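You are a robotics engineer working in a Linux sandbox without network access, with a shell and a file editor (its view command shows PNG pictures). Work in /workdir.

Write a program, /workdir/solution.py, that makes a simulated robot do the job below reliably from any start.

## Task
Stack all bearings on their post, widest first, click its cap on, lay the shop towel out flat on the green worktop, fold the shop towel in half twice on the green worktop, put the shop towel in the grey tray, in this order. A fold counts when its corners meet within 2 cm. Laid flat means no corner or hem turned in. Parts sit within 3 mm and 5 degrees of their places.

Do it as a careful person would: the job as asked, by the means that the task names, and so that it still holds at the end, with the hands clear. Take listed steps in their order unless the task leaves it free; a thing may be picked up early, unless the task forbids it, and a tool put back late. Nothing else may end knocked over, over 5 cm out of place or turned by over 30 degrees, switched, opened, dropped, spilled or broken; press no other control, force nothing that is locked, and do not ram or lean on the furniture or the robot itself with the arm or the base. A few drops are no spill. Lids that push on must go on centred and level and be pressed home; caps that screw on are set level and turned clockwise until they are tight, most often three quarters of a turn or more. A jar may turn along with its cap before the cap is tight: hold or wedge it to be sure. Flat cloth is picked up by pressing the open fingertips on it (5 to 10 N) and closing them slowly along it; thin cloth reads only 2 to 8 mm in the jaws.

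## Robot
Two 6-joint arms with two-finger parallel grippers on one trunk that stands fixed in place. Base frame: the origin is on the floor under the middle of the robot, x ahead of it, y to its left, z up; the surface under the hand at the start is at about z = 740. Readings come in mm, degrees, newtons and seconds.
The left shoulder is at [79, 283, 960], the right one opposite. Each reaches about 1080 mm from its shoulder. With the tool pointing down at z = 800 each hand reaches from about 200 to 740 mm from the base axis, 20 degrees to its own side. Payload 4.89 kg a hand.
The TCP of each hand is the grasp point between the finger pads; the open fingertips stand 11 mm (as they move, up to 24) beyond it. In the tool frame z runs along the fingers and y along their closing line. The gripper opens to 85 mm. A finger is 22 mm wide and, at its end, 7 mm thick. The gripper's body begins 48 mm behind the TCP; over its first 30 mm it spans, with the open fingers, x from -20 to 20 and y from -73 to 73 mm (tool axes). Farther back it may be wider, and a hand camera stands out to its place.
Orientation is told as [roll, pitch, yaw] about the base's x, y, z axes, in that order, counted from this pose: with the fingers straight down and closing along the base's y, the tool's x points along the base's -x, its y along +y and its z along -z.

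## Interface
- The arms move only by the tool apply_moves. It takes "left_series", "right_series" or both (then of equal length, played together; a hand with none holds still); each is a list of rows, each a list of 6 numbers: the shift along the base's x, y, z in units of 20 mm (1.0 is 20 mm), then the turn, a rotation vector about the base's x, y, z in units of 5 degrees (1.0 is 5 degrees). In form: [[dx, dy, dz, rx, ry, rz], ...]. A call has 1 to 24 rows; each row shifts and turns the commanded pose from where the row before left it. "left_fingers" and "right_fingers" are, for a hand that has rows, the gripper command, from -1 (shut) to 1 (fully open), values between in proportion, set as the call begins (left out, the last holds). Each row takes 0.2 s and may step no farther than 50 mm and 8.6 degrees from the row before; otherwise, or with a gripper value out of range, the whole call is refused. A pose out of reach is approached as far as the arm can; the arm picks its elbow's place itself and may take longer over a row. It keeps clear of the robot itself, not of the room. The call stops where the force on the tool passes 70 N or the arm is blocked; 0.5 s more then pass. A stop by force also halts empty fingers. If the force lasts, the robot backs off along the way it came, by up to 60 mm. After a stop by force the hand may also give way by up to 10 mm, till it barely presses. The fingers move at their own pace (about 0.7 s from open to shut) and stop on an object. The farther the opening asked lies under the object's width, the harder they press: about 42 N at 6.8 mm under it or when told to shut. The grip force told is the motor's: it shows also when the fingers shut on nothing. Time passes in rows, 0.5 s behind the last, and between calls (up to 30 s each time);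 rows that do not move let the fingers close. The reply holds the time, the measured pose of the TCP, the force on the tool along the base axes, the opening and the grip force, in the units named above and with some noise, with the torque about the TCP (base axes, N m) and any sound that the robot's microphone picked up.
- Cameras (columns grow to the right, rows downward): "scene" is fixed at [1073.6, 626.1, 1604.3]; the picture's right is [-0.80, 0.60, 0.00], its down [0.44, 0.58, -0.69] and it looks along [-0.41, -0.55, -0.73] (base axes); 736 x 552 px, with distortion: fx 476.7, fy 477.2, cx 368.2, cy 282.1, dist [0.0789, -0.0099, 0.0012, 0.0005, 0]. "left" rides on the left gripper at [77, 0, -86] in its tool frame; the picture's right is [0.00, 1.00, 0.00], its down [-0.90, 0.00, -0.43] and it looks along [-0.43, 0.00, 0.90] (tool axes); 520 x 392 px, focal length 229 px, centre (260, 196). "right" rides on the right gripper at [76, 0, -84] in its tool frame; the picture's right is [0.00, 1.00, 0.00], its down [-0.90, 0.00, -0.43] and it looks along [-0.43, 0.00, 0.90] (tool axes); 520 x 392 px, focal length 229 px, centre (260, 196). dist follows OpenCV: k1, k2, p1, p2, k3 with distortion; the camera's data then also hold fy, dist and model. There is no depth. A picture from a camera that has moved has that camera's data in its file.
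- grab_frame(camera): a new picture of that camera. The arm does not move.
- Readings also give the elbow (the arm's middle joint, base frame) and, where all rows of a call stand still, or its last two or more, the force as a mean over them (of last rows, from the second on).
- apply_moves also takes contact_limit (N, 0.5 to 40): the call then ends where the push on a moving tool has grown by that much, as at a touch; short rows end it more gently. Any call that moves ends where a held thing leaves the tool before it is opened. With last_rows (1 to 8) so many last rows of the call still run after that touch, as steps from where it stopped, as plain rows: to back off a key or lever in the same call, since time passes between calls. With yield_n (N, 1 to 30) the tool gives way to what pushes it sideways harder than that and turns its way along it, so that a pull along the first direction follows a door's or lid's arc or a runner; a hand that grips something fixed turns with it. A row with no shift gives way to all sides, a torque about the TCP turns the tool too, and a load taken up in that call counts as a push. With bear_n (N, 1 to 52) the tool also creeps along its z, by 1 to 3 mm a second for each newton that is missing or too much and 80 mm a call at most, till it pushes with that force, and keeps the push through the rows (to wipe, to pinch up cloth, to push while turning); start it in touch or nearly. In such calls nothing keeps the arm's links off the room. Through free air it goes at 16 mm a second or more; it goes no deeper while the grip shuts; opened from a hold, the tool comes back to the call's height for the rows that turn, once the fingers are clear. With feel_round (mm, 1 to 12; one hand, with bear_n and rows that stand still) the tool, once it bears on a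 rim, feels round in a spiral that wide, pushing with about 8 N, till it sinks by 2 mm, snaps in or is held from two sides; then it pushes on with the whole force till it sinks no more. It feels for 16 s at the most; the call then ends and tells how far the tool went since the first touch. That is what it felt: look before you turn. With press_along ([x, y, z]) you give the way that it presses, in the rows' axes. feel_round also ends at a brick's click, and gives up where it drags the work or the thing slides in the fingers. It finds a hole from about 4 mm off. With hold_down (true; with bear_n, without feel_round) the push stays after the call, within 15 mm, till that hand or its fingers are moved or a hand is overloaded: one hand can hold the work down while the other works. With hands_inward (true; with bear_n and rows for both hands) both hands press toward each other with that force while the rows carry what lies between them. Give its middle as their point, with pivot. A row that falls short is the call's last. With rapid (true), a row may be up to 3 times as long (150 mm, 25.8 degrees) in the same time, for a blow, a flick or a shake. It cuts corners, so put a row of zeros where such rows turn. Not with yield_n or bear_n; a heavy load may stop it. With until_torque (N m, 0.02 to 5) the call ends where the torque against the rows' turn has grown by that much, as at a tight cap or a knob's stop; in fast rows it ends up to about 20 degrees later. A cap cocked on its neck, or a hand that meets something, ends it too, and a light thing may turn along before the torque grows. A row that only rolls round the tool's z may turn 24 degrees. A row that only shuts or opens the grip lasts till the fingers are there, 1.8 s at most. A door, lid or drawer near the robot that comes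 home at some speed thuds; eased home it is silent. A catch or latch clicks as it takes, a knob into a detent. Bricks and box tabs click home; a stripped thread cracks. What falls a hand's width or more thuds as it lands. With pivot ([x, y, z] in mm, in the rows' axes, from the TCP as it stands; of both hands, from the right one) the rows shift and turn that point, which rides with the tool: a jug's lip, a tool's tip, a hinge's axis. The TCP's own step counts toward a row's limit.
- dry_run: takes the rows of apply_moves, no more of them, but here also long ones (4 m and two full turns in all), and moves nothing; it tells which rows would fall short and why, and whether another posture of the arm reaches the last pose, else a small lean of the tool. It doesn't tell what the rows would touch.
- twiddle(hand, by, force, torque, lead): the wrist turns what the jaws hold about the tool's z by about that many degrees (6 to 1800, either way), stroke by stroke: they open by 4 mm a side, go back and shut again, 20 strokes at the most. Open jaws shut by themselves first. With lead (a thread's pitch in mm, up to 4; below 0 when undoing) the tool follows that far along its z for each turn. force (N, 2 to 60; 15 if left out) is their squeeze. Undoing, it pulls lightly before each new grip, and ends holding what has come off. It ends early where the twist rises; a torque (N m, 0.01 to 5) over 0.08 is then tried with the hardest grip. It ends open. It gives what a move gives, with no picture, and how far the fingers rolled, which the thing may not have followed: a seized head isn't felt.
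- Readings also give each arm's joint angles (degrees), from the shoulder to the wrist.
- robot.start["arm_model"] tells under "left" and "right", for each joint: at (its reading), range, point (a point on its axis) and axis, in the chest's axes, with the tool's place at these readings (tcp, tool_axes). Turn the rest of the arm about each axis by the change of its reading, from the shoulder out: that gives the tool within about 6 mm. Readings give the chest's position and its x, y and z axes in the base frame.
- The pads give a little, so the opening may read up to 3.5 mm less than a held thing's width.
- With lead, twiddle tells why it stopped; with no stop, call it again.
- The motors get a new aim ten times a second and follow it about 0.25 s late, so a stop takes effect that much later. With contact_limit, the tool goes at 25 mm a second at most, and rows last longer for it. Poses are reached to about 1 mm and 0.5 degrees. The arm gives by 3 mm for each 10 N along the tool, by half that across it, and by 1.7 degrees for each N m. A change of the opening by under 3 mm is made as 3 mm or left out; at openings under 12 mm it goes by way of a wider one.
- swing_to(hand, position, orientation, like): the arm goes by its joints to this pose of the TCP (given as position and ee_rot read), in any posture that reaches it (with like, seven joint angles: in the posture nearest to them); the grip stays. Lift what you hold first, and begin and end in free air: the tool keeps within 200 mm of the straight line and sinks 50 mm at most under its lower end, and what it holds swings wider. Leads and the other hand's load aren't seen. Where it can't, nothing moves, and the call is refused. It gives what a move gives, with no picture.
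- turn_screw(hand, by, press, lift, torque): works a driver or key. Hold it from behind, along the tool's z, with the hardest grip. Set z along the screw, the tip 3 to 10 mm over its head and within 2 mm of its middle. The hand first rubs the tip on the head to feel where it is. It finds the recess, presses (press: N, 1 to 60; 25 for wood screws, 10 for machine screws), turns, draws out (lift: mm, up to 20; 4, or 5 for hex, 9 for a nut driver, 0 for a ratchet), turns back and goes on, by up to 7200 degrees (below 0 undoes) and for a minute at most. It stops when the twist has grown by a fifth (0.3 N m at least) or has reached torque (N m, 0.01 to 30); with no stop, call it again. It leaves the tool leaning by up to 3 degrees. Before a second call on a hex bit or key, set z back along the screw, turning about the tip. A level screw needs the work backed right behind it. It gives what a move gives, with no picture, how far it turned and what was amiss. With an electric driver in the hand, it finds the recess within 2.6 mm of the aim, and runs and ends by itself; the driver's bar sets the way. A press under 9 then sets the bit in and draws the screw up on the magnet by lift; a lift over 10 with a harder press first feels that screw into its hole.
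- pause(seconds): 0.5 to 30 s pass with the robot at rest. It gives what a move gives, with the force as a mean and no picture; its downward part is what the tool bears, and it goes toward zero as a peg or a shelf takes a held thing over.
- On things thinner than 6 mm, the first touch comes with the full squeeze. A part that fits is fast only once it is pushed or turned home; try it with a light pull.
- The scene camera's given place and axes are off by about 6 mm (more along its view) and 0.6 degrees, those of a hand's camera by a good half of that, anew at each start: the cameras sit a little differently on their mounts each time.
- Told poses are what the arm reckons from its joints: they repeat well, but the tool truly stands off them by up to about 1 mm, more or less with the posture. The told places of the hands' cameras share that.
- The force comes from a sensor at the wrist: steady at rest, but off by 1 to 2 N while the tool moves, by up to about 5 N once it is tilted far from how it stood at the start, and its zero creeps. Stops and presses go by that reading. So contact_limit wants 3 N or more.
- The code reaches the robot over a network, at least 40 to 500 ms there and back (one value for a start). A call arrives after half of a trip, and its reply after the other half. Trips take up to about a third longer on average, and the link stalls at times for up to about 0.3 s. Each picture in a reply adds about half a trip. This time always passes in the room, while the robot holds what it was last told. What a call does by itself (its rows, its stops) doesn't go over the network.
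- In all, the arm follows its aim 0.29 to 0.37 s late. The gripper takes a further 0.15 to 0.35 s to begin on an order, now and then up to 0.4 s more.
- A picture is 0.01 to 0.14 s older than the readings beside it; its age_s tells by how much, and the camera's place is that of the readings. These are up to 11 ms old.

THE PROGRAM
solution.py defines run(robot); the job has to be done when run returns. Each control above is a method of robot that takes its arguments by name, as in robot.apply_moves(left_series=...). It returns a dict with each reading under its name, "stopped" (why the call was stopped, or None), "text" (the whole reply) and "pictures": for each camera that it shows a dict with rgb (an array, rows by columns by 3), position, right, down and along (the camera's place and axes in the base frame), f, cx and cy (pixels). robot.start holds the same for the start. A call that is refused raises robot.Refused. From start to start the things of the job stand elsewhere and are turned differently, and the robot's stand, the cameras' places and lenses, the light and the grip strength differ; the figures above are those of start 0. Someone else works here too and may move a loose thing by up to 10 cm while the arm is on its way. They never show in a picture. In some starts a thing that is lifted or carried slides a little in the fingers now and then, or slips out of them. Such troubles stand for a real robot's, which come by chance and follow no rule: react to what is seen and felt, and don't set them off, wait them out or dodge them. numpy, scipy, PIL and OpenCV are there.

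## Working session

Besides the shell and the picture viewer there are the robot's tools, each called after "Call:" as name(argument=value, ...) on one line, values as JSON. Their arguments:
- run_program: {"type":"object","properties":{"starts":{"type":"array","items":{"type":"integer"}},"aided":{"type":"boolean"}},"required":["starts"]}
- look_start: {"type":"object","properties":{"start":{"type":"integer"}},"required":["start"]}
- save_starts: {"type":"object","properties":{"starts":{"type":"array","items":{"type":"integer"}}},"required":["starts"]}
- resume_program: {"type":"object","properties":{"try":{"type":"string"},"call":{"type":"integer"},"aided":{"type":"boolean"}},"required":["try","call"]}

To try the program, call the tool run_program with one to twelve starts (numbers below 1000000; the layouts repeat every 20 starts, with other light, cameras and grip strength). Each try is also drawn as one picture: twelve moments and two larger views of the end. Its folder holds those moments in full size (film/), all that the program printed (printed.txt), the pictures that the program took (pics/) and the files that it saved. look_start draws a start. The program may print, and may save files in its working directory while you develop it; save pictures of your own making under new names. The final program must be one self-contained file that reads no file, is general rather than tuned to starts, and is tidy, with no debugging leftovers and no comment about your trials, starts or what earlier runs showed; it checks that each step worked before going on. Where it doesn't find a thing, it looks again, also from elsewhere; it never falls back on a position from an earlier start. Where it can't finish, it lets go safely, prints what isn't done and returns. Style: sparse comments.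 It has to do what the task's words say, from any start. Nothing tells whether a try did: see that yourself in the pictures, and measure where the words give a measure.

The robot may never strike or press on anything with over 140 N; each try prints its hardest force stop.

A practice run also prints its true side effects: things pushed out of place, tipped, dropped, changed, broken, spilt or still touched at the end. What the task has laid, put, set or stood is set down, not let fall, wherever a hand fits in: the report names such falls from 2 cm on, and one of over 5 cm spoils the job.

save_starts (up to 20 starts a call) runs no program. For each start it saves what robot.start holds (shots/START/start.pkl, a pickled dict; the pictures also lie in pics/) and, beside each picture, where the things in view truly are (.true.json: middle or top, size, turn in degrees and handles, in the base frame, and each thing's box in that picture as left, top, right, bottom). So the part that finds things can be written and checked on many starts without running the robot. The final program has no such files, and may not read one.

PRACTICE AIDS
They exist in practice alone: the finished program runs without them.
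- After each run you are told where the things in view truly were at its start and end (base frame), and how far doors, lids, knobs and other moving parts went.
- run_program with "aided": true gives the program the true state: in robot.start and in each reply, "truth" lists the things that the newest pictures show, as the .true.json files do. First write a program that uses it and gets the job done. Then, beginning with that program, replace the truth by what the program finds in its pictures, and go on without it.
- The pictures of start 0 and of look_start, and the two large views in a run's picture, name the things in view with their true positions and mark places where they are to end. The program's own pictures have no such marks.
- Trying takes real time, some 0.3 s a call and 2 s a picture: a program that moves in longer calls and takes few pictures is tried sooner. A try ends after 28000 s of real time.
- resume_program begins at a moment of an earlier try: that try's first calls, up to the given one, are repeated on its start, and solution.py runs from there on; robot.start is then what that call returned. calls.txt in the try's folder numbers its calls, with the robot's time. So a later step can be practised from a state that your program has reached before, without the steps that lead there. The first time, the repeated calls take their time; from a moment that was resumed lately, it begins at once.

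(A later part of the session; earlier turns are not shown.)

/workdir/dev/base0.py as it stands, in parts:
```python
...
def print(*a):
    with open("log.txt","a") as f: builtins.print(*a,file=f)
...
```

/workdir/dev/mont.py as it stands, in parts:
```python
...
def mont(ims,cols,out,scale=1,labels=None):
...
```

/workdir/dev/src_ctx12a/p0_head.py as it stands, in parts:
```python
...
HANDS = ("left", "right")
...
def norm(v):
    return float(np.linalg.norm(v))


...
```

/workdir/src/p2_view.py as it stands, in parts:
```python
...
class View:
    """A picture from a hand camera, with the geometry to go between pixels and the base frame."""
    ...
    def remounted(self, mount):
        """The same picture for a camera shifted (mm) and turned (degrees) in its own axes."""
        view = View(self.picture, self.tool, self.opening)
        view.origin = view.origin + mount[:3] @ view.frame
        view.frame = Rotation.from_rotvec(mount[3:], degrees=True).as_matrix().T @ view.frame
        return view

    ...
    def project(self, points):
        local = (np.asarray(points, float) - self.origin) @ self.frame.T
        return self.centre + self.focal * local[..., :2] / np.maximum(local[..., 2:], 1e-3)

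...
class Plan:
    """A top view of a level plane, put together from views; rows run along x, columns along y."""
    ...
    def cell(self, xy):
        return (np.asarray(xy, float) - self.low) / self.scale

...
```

```bash
cd /workdir && cat > dev/t_sm.py <<'EOF'
import sys, re, glob, ast, numpy as np
np.set_printoptions(precision=0, suppress=True, linewidth=200)
for d in sorted(sum((glob.glob(f'runs/{r}_start*') for r in sys.argv[1:]), [])):
    L = open(d + '/log.txt').read().split('\n')
    last, todo = None, []
    for l in L:
        m = re.match(r'\s+TRUE survey (\[\[.*\]\])', l)
        if m:
            C = np.array(ast.literal_eval(m.group(1)), float)
            for tip, blunt, rest in todo:
                k = np.linalg.norm(last[:, :2] - tip, axis=1).argmin()
                u = last[:, :2].mean(0) - tip; u /= np.linalg.norm(u); v = np.array([-u[1], u[0]])
                oth = [j for j in range(4) if j != k]
                f = lambda X: np.r_[(X[k, :2] - tip) @ u, (X[k, :2] - tip) @ v, X[k, 2] - 741]
                print(d[5:], 'E' if k % 2 == 0 else 's', 'blunt %2.0f' % blunt, 'before', f(last), 'after', f(C), 'opp moved', np.linalg.norm(C[(k+2)%4] - last[(k+2)%4]).round(), rest)
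            last, todo = C, []
        m = re.match(r'smooth \[(.*?)\] ([\d.]+) (.*)', l)
        if m: todo.append((np.array(m.group(1).split(), float), float(m.group(2)), m.group(3)))
        if l.startswith('FLAT'): break
EOF
python dev/t_sm.py 032 035 | sort -k2,2 -s
```

```text
032_start40 E blunt  5 before [ 6. -3.  1.] after [3. 0. 0.] opp moved 0.0 left 0 60
032_start41 E blunt  5 before [7. 4. 6.] after [6. 3. 3.] opp moved 0.0 left 0 60
032_start42 E blunt  6 before [3. 2. 2.] after [3. 2. 0.] opp moved 0.0 left 0 60
032_start43 E blunt  8 before [17.  9. 20.] after [ 6. 17. 11.] opp moved 15.0 right 0 60
032_start44 E blunt  7 before [ 5. -3.  0.] after [ 5. -3.  0.] opp moved 0.0 right 0 60
032_start46 E blunt  1 before [-0. -7. 13.] after [-5. -3.  1.] opp moved 0.0 right 0 60
032_start47 E blunt  6 before [12. -6. 15.] after [ 8. -5. 11.] opp moved 0.0 right 0 60
032_start50 E blunt  2 before [-1.  0.  0.] after [ -0. -16.   0.] opp moved 11.0 right 0 60
032_start50 E blunt  5 before [5. 3. 5.] after [2. 2. 2.] opp moved 0.0 right 0 60
032_start51 E blunt  3 before [ 8. -3. 13.] after [ 4. -3.  8.] opp moved 0.0 right 0 60
032_start52 E blunt  6 before [ 12. -11.  14.] after [  9. -83.   6.] opp moved 72.0 left 0 60
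032_start54 E blunt  8 before [7. 2. 0.] after [ 6. 24.  0.] opp moved 23.0 left 0 60
032_start54 E blunt  4 before [8. 0. 9.] after [7. 1. 8.] opp moved 0.0 right 0 60
032_start58 E blunt  8 before [20. -3. 23.] after [6. 4. 5.] opp moved 0.0 right 0 60
032_start58 E blunt 10 before [11.  8.  9.] after [7. 8. 7.] opp moved 0.0 left 0 60
032_start58 E blunt  4 before [12. -1. 18.] after [ 5. -3.  6.] opp moved 0.0 left 0 60
035_start60 E blunt  5 before [1. 2. 0.] after [1. 4. 0.] opp moved 0.0 left 0 60
035_start61 E blunt  4 before [ 3. -1.  0.] after [ 2. 16.  0.] opp moved 14.0 left 0 60
035_start61 E blunt  2 before [ 3. -4. 11.] after [  2. -39.  10.] opp moved 27.0 left 0 60
035_start62 E blunt  7 before [12. -6. 14.] after [ 6. -0.  4.] opp moved 0.0 right 0 60
035_start64 E blunt  9 before [ 36. -14.  11.] after [  3. -15.  13.] opp moved 28.0 right 0 60
035_start64 E blunt  3 before [2. 4. 0.] after [-0.  1.  0.] opp moved 0.0 right 0 60
035_start64 E blunt  0 before [-7. -7.  6.] after [-9. -7.  1.] opp moved 0.0 left 0 60
035_start65 E blunt 12 before [11. -5.  1.] after [-13.  -7.  13.] opp moved 21.0 left 0 60
035_start65 E blunt  5 before [ 9. -1. 10.] after [29. -2.  6.] opp moved 28.0 right 0 60
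035_start65 E blunt  5 before [4. 3. 0.] after [3. 2. 0.] opp moved 0.0 right 0 60
035_start66 E blunt  5 before [ 6. -4.  4.] after [ 5. -4.  1.] opp moved 0.0 right 0 60
035_start68 E blunt  6 before [14.  0. 16.] after [7. 2. 9.] opp moved 0.0 right 0 60
035_start70 E blunt  4 before [ 9. -4. 11.] after [ 8. -4.  9.] opp moved 0.0 right 0 60
035_start73 E blunt  6 before [ 1. -7.  0.] after [ 1. -8.  0.] opp moved 0.0 right 0 60
035_start74 E blunt  7 before [5. 2. 0.] after [2. 1. 0.] opp moved 0.0 left 0 60
032_start40 s blunt 11 before [18.  5. 12.] after [12.  2. 12.] opp moved 0.0 right 0 60
032_start41 s blunt 15 before [29. -1. 17.] after [11. -2. 15.] opp moved 0.0 right 0 60
032_start42 s blunt  6 before [5. 1. 0.] after [4. 0. 0.] opp moved 0.0 right 0 60
032_start43 s blunt 12 before [24.  5. 20.] after [ 3.  1. 18.] opp moved 15.0 right 0 60
032_start44 s blunt 24 before [40.  3. 12.] after [18.  4. 18.] opp moved 0.0 left 0 60
032_start46 s blunt 15 before [29.  7. 14.] after [14.  6. 16.] opp moved 0.0 left 0 60
032_start47 s blunt 19 before [25.  1. 14.] after [9. 2. 8.] opp moved 0.0 left 0 60
032_start50 s blunt  7 before [12. 14. 11.] after [-7. 11.  4.] opp moved 15.0 left 0 60
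032_start50 s blunt 12 before [14. -4.  0.] after [ 9. -4.  0.] opp moved 17.0 right 0 60
032_start50 s blunt 15 before [29.  0. 16.] after [12.  2. 16.] opp moved 6.0 left 0 60
032_start51 s blunt 23 before [41.  1. 11.] after [15.  4. 19.] opp moved 0.0 left 0 60
032_start52 s blunt 38 before [70. -4.  0.] after [33. -9.  0.] opp moved 69.0 left 0 60
032_start52 s blunt 16 before [20. -1. 12.] after [89. -3. 12.] opp moved 37.0 right 0 60
032_start54 s blunt 16 before [19. -5.  8.] after [-12.  -2.   8.] opp moved 21.0 right 0 60
032_start54 s blunt 14 before [14.  1.  4.] after [5. 1. 4.] opp moved 25.0 right 0 60
032_start54 s blunt 21 before [37. -0. 12.] after [13.  1. 18.] opp moved 8.0 left 0 60
032_start58 s blunt 10 before [17. -2. 11.] after [11. -1. 12.] opp moved 0.0 left 0 60
032_start58 s blunt 12 before [22.  4. 15.] after [12.  1. 13.] opp moved 0.0 right 0 60
032_start58 s blunt 12 before [14. -6. 11.] after [10. -6.  9.] opp moved 1.0 left 0 60
032_start58 s blunt  6 before [ 4. -7.  0.] after [ 3. -6.  0.] opp moved 4.0 right 0 60
035_start60 s blunt 13 before [16. -7.  8.] after [ 6. -7.  0.] opp moved 0.0 right 0 60
035_start61 s blunt 14 before [10.  2.  0.] after [19.  4.  0.] opp moved 32.0 left 0 60
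035_start61 s blunt 25 before [ 26. -13.   0.] after [ -5. -11.   0.] opp moved 9.0 right 0 60
035_start61 s blunt 15 before [20.  2. 19.] after [-13.  -3.  20.] opp moved 13.0 left 0 60
035_start61 s blunt 23 before [35. -2. 18.] after [44. -6.  9.] opp moved 33.0 right 0 60
035_start62 s blunt 15 before [27. -2. 11.] after [14.  1. 13.] opp moved 0.0 left 0 60
035_start64 s blunt 16 before [16. -4.  0.] after [ 6. 26.  0.] opp moved 18.0 left 0 60
035_start64 s blunt 20 before [40. -0. 14.] after [13.  1. 20.] opp moved 0.0 left 0 60
035_start64 s blunt 20 before [42. -3.  1.] after [43. -2.  2.] opp moved 20.0 left 0 60
035_start64 s blunt 15 before [28.  1. 17.] after [ 8. -1. 14.] opp moved 1.0 right 0 60
035_start65 s blunt 21 before [41.  1. 12.] after [ 27. -24.  20.] opp moved 28.0 left 0 60
035_start65 s blunt 12 before [20. -0. 10.] after [12.  1. 10.] opp moved 0.0 left 0 60
035_start66 s blunt 16 before [25.  5. 14.] after [12.  4. 13.] opp moved 0.0 left 0 60
035_start68 s blunt 12 before [25. -2. 12.] after [12.  2. 13.] opp moved 0.0 left 0 60
035_start70 s blunt  2 before [1. 3. 0.] after [1. 3. 0.] opp moved 0.0 left 0 60
035_start73 s blunt  2 before [3. 2. 2.] after [3. 2. 2.] opp moved 0.0 left 0 60
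035_start74 s blunt 17 before [17. -3.  0.] after [ 8. -4.  0.] opp moved 0.0 right 0 60
```

```bash
cd /workdir && ls runs/035_start68/ && cat dev/load.py dev/mont.py && cat > dev/t_show.py <<'EOF'
import sys, pickle, cv2, numpy as np
exec(open('dev/load.py').read())
rows = []
for f in sys.argv[2:]:
    o, T = pickle.load(open(f, 'rb'))
    row = []
    for h, (p, tool, op) in zip(HANDS, o['views']):
        v = View(p, tool, op).remounted(o['mount'][h])
        im = v.rgb.copy()
        for i, c in enumerate(T['shop towel']['own_corners']):
            q = v.project(np.array(c, float))
            if (abs(q) < 2000).all(): cv2.circle(im, tuple(int(x) for x in q), 4, (0, 255, 255) if i % 2 else (255, 0, 255), 1)
        row.append(im)
    rows.append(np.hstack(row))
n = int(sys.argv[1])
while len(rows) % n: rows.append(rows[0] * 0)
im = np.vstack([np.hstack(rows[i:i + n]) for i in range(0, len(rows), n)])
cv2.imwrite('pics/m.png', im[..., ::-1])
EOF
python dev/t_show.py 2 runs/035_start{68,73,65,74}/{landed_00,landed_01}.pkl
```

```text
backed_00.pkl
backed_01.pkl
calls.txt
cloth_00.jpg
cloth_01.jpg
cloth_02.jpg
cloth_03.jpg
cloth_04.jpg
cloth_05.jpg
cloth_06.jpg
cloth_07.jpg
cloth_08.jpg
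corners_00.pkl
corners_01.pkl
corners_02.pkl
corners_03.pkl
draw_00.pkl
draw_01.pkl
draw_02.pkl
draw_03.pkl
film
film.png
landed_00.pkl
landed_01.pkl
log.txt
overview_00.pkl
overview_01.pkl
pics
pinched_00.pkl
pinched_01.pkl
printed.txt
solution.py
survey_00.pkl
survey_01.pkl
survey_02.pkl
survey_03.pkl
survey_04.pkl
survey_05.pkl
survey_06.pkl
survey_07.pkl
survey_08.pkl
import glob,sys,os,re
sys.path.insert(0,'/workdir/dev')
from mont import mont
exec(open('/workdir/dev/dbg.py').read())
def dbg(*a): print(*[round(float(x), 2) if isinstance(x, (float, _np.floating)) else x for x in a])
exec(''.join(open(f).read() for f in sorted(glob.glob('/workdir/src/p*.py'))))
def gains(run):
    d,T=pickle.load(open(run+'/overview_00.pkl','rb'))
    return {h:View(*d['views'][k]).balance() for k,h in enumerate(HANDS)}
def bal(v,g):
    return ({**v[0],'rgb':np.clip(v[0]['rgb']*g+0.5,0,255).astype('uint8')},v[1],v[2])
import sys,cv2,numpy as np,os
def mont(ims,cols,out,scale=1,labels=None):
    ims=[cv2.resize(i,None,fx=scale,fy=scale,interpolation=cv2.INTER_CUBIC if scale>1 else cv2.INTER_AREA) for i in ims]
    h=max(i.shape[0] for i in ims); w=max(i.shape[1] for i in ims)
    rows=(len(ims)+cols-1)//cols
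    M=np.zeros((rows*h,cols*w,3),np.uint8)
    for k,i in enumerate(ims):
        if i.ndim==2: i=cv2.cvtColor(i,cv2.COLOR_GRAY2BGR)
        i=i.copy()
        if labels: cv2.putText(i,labels[k],(4,16),0,0.5,(0,255,255),1,cv2.LINE_AA)
        M[k//cols*h:k//cols*h+i.shape[0],k%cols*w:k%cols*w+i.shape[1]]=i
    cv2.imwrite(out,M)
if __name__=='__main__':
    cols=int(sys.argv[1]); sc=float(sys.argv[2]); fs=sys.argv[3:]
    mont([cv2.imread(f) for f in fs],cols,'/workdir/pics/m.png',sc,[os.path.basename(f)[:-4] for f in fs])
```

View /workdir/pics/m.png

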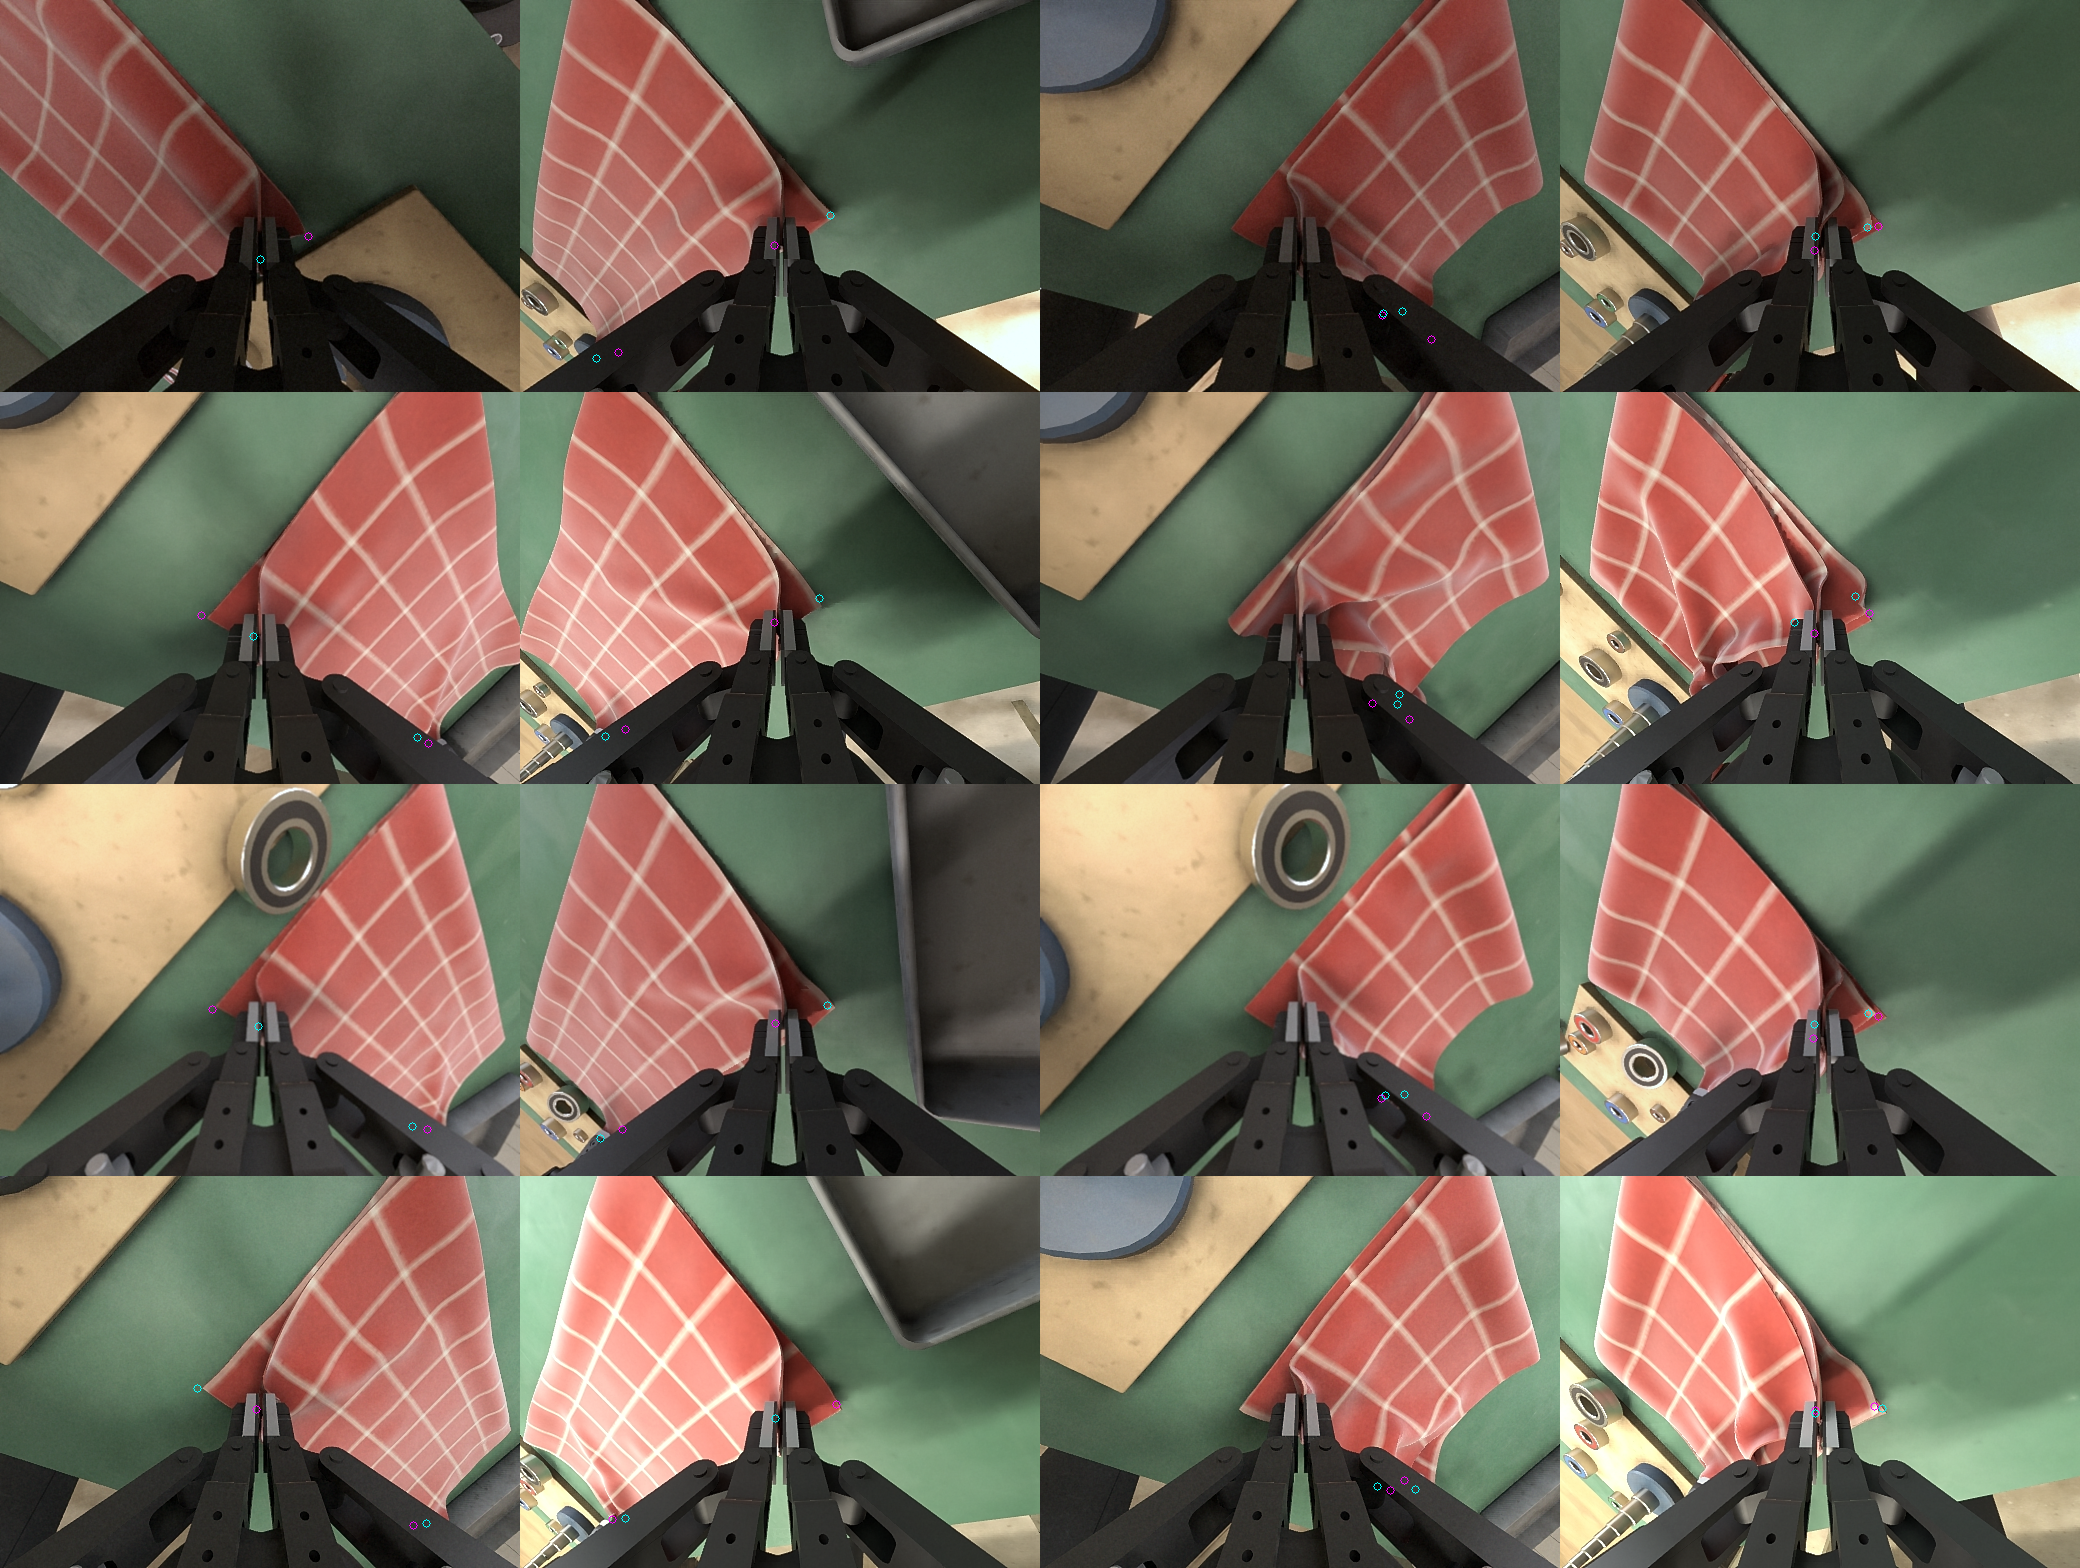

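```bash
cd /workdir && cat > dev/t_land.py <<'EOF'
import sys, pickle, cv2, numpy as np, glob
exec(open('dev/load.py').read())
ims, labs = [], []
k = int(sys.argv[1])
for s in sys.argv[2:]:
    d = f'runs/035_start{s}'
    for tag in ('landed', 'backed'):
        o, T = pickle.load(open(f'{d}/{tag}_{k:02d}.pkl', 'rb'))
        for h, (p, tool, op) in zip(HANDS, o['views']):
            v = View(p, tool, op).remounted(o['mount'][h])
            t = o['targets'][h]
            c = t.tip + 85 * t.hems[0] + 60 * t.hems[1]
            P = Plan([v], c - (130, 105), c + (130, 105), o['z'] + 2, 0.6)
            im = np.clip(P.rgb, 0, 255).astype('uint8').copy()
            C = lambda p: tuple(int(round(x)) for x in P.cell(p[:2])[::-1])
            for i, q in enumerate(T['shop towel']['own_corners']): cv2.circle(im, C(q), 4, (0, 255, 255) if i % 2 else (255, 0, 255), 1)
            for a in (0, 50, 100, 150): cv2.line(im, C(t.tip + a * t.hems[0] - 25 * t.hems[1]), C(t.tip + a * t.hems[0] - 5 * t.hems[1]), (255, 255, 0), 1)
            for a in (0, 50, 100): cv2.line(im, C(t.tip + a * t.hems[1] - 25 * t.hems[0]), C(t.tip + a * t.hems[1] - 5 * t.hems[0]), (255, 255, 0), 1)
            ims.append(im[::-1, ::-1, ::-1]); labs.append(f'{s} {tag} {h}')
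mont(ims, 4, 'pics/m.png', 1, labs)
EOF
python dev/t_land.py 0 60 66 73 65
```

```text
(no output)
```

View /workdir/pics/m.png

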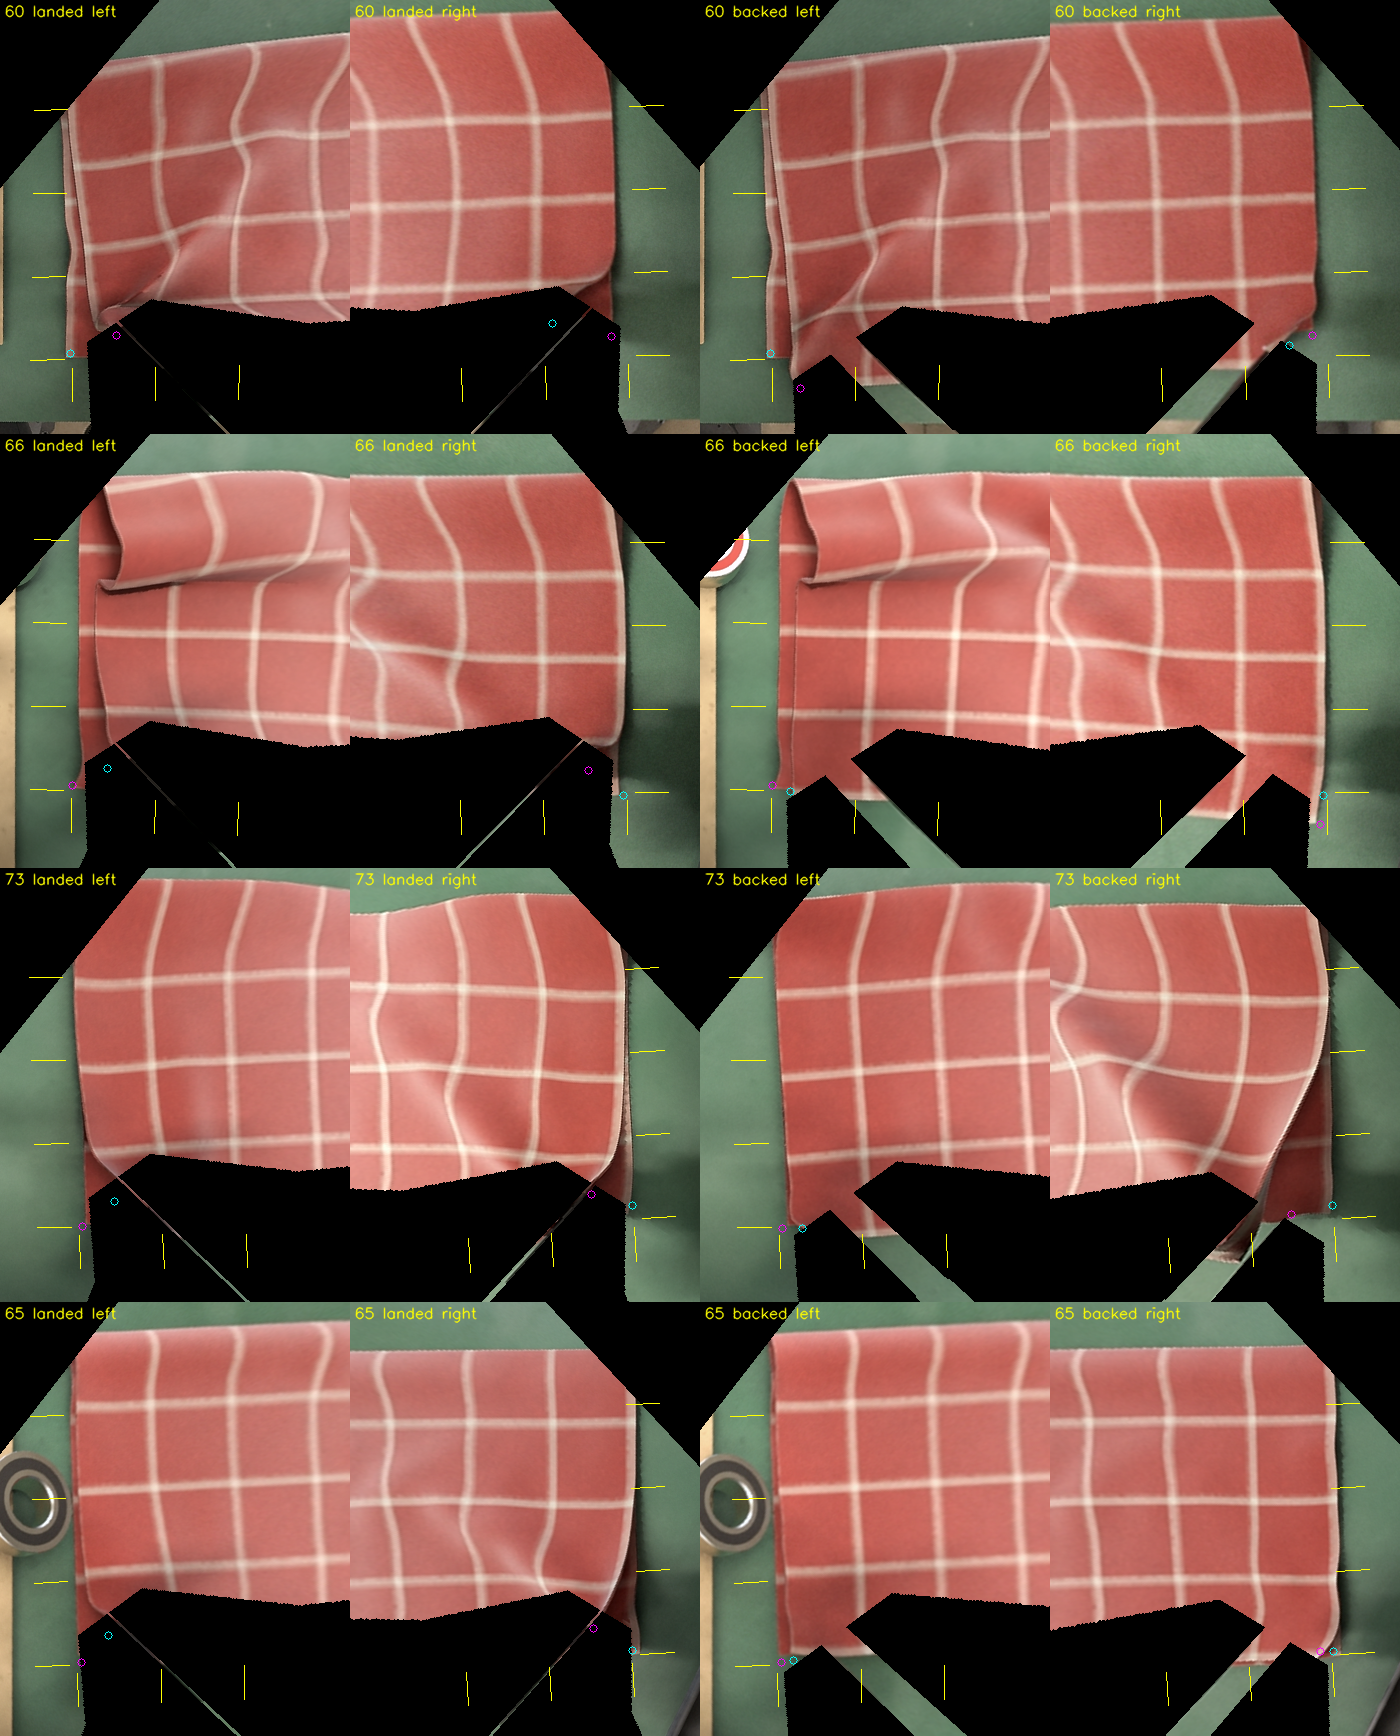

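```bash
cd /workdir && python dev/t_land.py 1 65 68 70 74
```

```text
(no output)
```

View /workdir/pics/m.png

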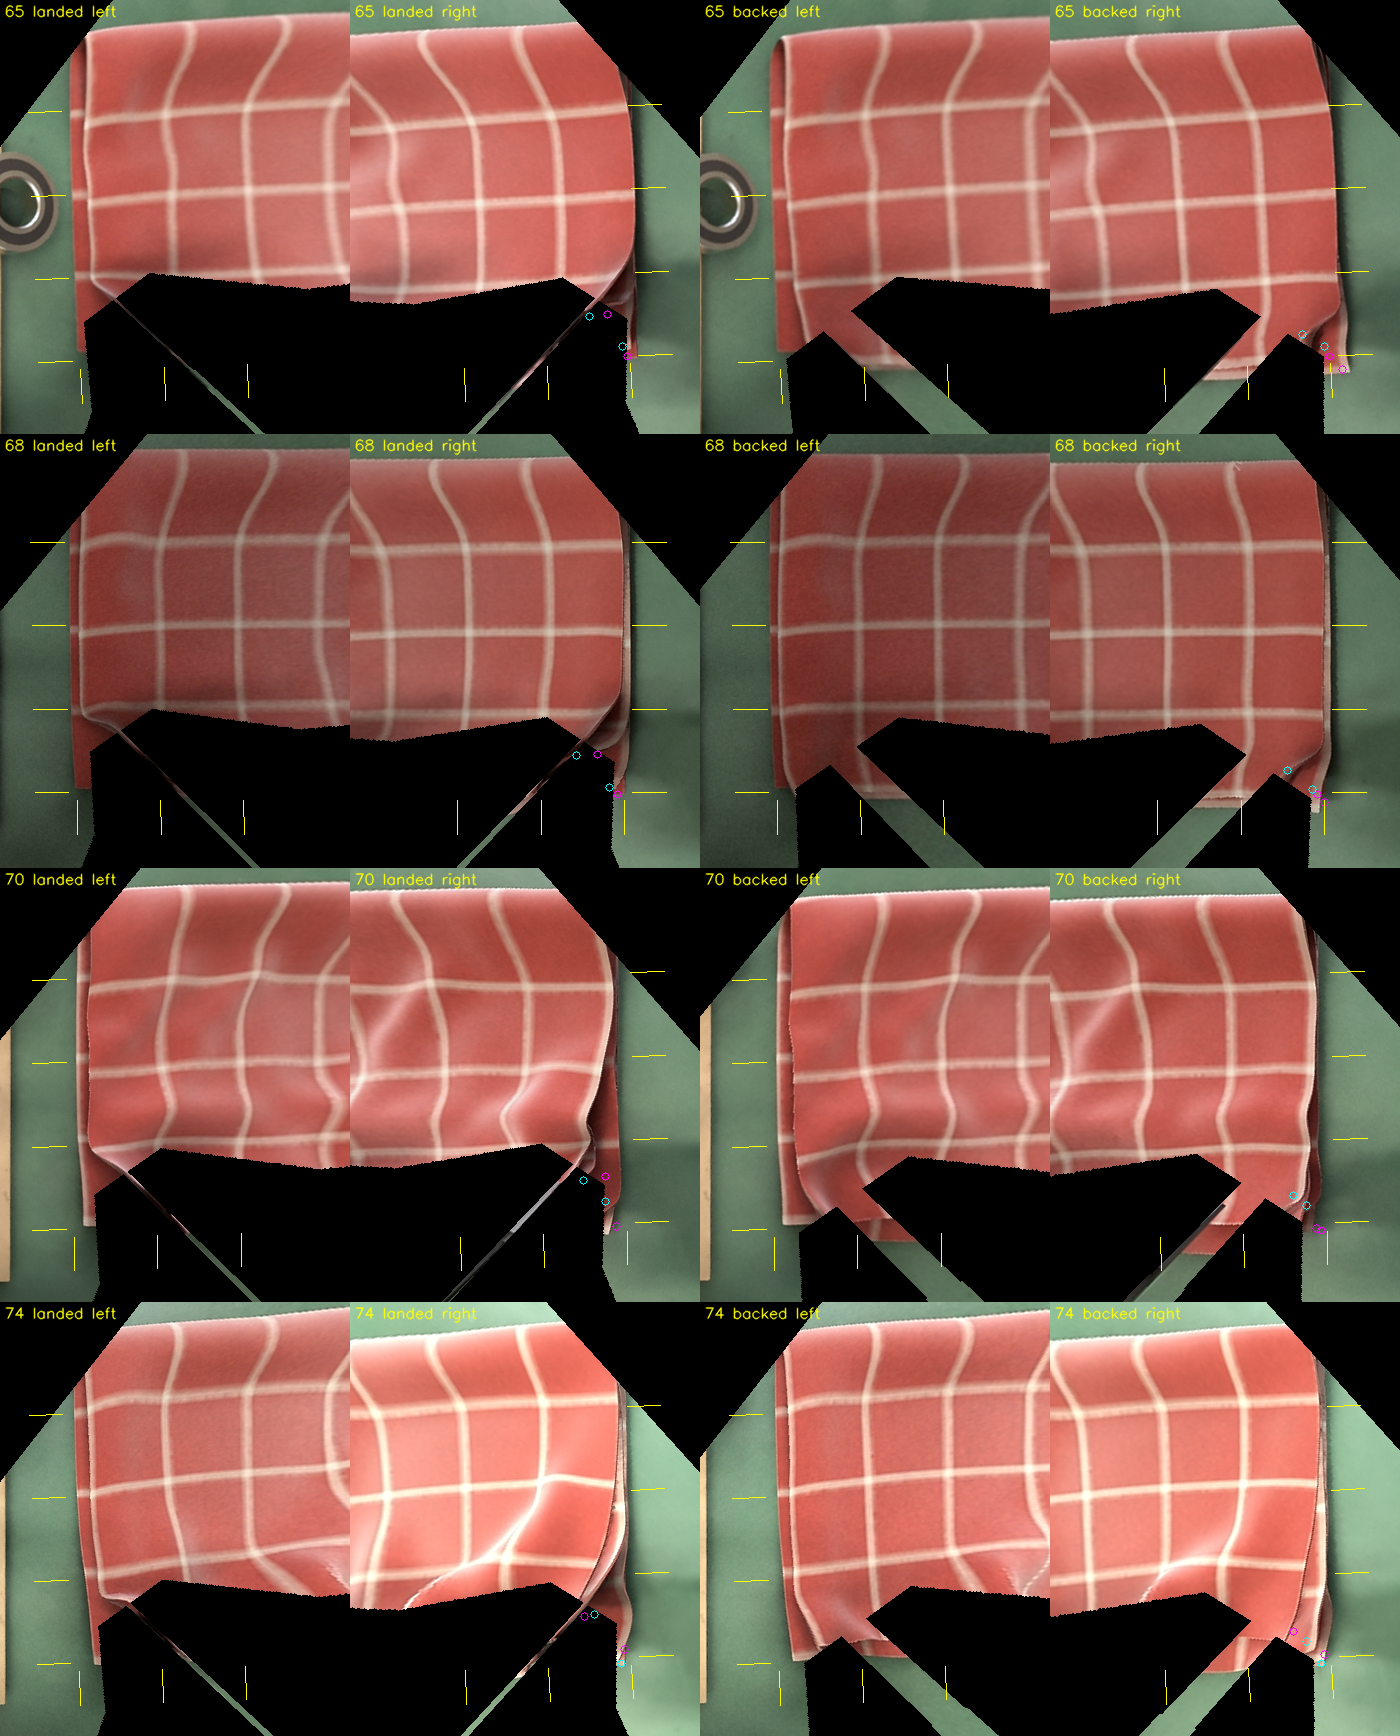

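```bash
cd /workdir && for s in 68 70 73 74; do echo "== $s"; awk '/^QUARTER/{p=1} p' runs/035_start$s/log.txt | grep -E "^(survey|   in tray|slide|   tray)" | cut -c1-200; done; ls runs/035_start68/film; python dev/mont.py 4 0.62 $(for s in 68 70 73 74; do ls runs/035_start$s/cloth_*.jpg | tail -3 | head -1; done; for s in 68 70 73 74; do ls runs/035_start$s/cloth_*.jpg | tail -2 | head -1; done;  for s in 68 70 73 74; do ls runs/035_start$s/cloth_*.jpg | tail -1; done)
```

```text
== 68
   tray [ 557.2 -566.9   62.8] 19.69 [ 556.7 -565.8] 19.73 [ 556.7 -565.8] 19.73 False
slide [521.5 -70.4] [ 521.5 -190.4] [ 447.2 -224.1] -117.21 111.97
   tray [ 557.2 -566.9   62.8] 19.67 [ 557.5 -567.5] 19.74 [ 557.5 -567.5] 19.74 False
survey 7 346.5 0.25 0.94 [202. 198. 201. 206.] [14.9  3.2  7.8  4. ] [ 448.2 -223.9] -24.13 -20.0
   tray [ 557.2 -566.9   62.8] 20.25 [ 557.1 -565.8] 20.39 [ 556.9 -565.7] 20.38 False
survey 8 408.3 0.26 0.95 [205. 202. 203. 202.] [ 3.8  7.8  1.2 13.7] [ 553.1 -595.3] -21.87 -68.26
   in tray 0.74
== 70
   tray [ 568.1 -521.2   84.3] 20.23 [ 567.8 -520.3] 20.37 [ 567.8 -520.3] 20.37 False
slide [519.4 -65.8] [ 846.9 -293.3] [ 846.9 -293.3] 173.36 19.94
   tray [ 568.1 -521.2   84.3] 20.76 [ 569.7 -520.8] 21.09 [ 569.7 -520.8] 21.09 False
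survey 10 424.3 0.25 0.94 [198. 205. 195. 194.] [1.  3.4 1.3 9.7] [ 849.8 -293.7] -10.87 32.69
   tray [ 568.1 -521.2   84.3] 21.42 [ 567.7 -520.4] 21.4 [ 567.7 -520.4] 21.4 False
survey 11 474.7 0.26 0.91 [200. 217. 202. 201.] [13.8  0.   6.4  4.2] [ 546.7 -531.8] -6.2 -54.49
   in tray -6.17
== 73
   tray [ 542.9 -629.5    5.2] 19.39 [ 544.6 -628.4] 19.61 [ 544.6 -628.4] 19.61 False
slide [ 522.7 -133.5] [ 773.4 -352.9] [ 773.4 -352.9] -178.74 16.66
   tray [ 542.9 -629.5    5.2] 19.13 [ 541.9 -626.6] 19.42 [ 541.9 -626.6] 19.42 False
survey 8 300.1 0.25 0.96 [201. 202. 192. 199.] [2.7 4.3 8.3 4.3] [ 779.1 -357.2] 18.65 46.3
   tray [ 542.9 -629.5    5.2] 20.42 [ 545.  -627.8] 20.6 [ 545.  -627.8] 20.6 False
survey 9 341.9 0.26 0.93 [203. 211. 207. 191.] [ 8.6  4.3 11.6  6.7] [ 515.7 -641.8] 7.49 -61.93
   in tray -0.09
== 74
   tray [ 596.8 -585.6   84.5] 20.08 [ 596.1 -585.3] 20.14 [ 596.1 -585.3] 20.14 False
slide [523.8 -76.9] [ 673.8 -196.9] [ 874.7 -356.6] 172.9 22.44
   tray [ 596.8 -585.6   84.5] 19.86 [ 597.3 -586.3] 20.05 [ 597.3 -586.3] 20.05 False
survey 8 351.6 0.25 0.97 [198. 199. 199. 197.] [4.1 0.8 9.3 2.8] [ 871.  -362.9] -10.03 12.37
   tray [ 596.8 -585.6   84.5] 21.09 [ 596.2 -585.4] 21.04 [ 596.2 -585.4] 21.04 False
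survey 9 409.7 0.26 0.94 [203. 211. 210. 193.] [5.8 6.7 7.6 5.1] [ 572.6 -584.4] 1.89 -66.6
   in tray 2.36
00_0s.png
01_26s.png
02_45s.png
03_70s.png
04_98s.png
05_116s.png
06_148s.png
07_174s.png
08_219s.png
09_281s.png
10_330s.png
11_409s.png
```

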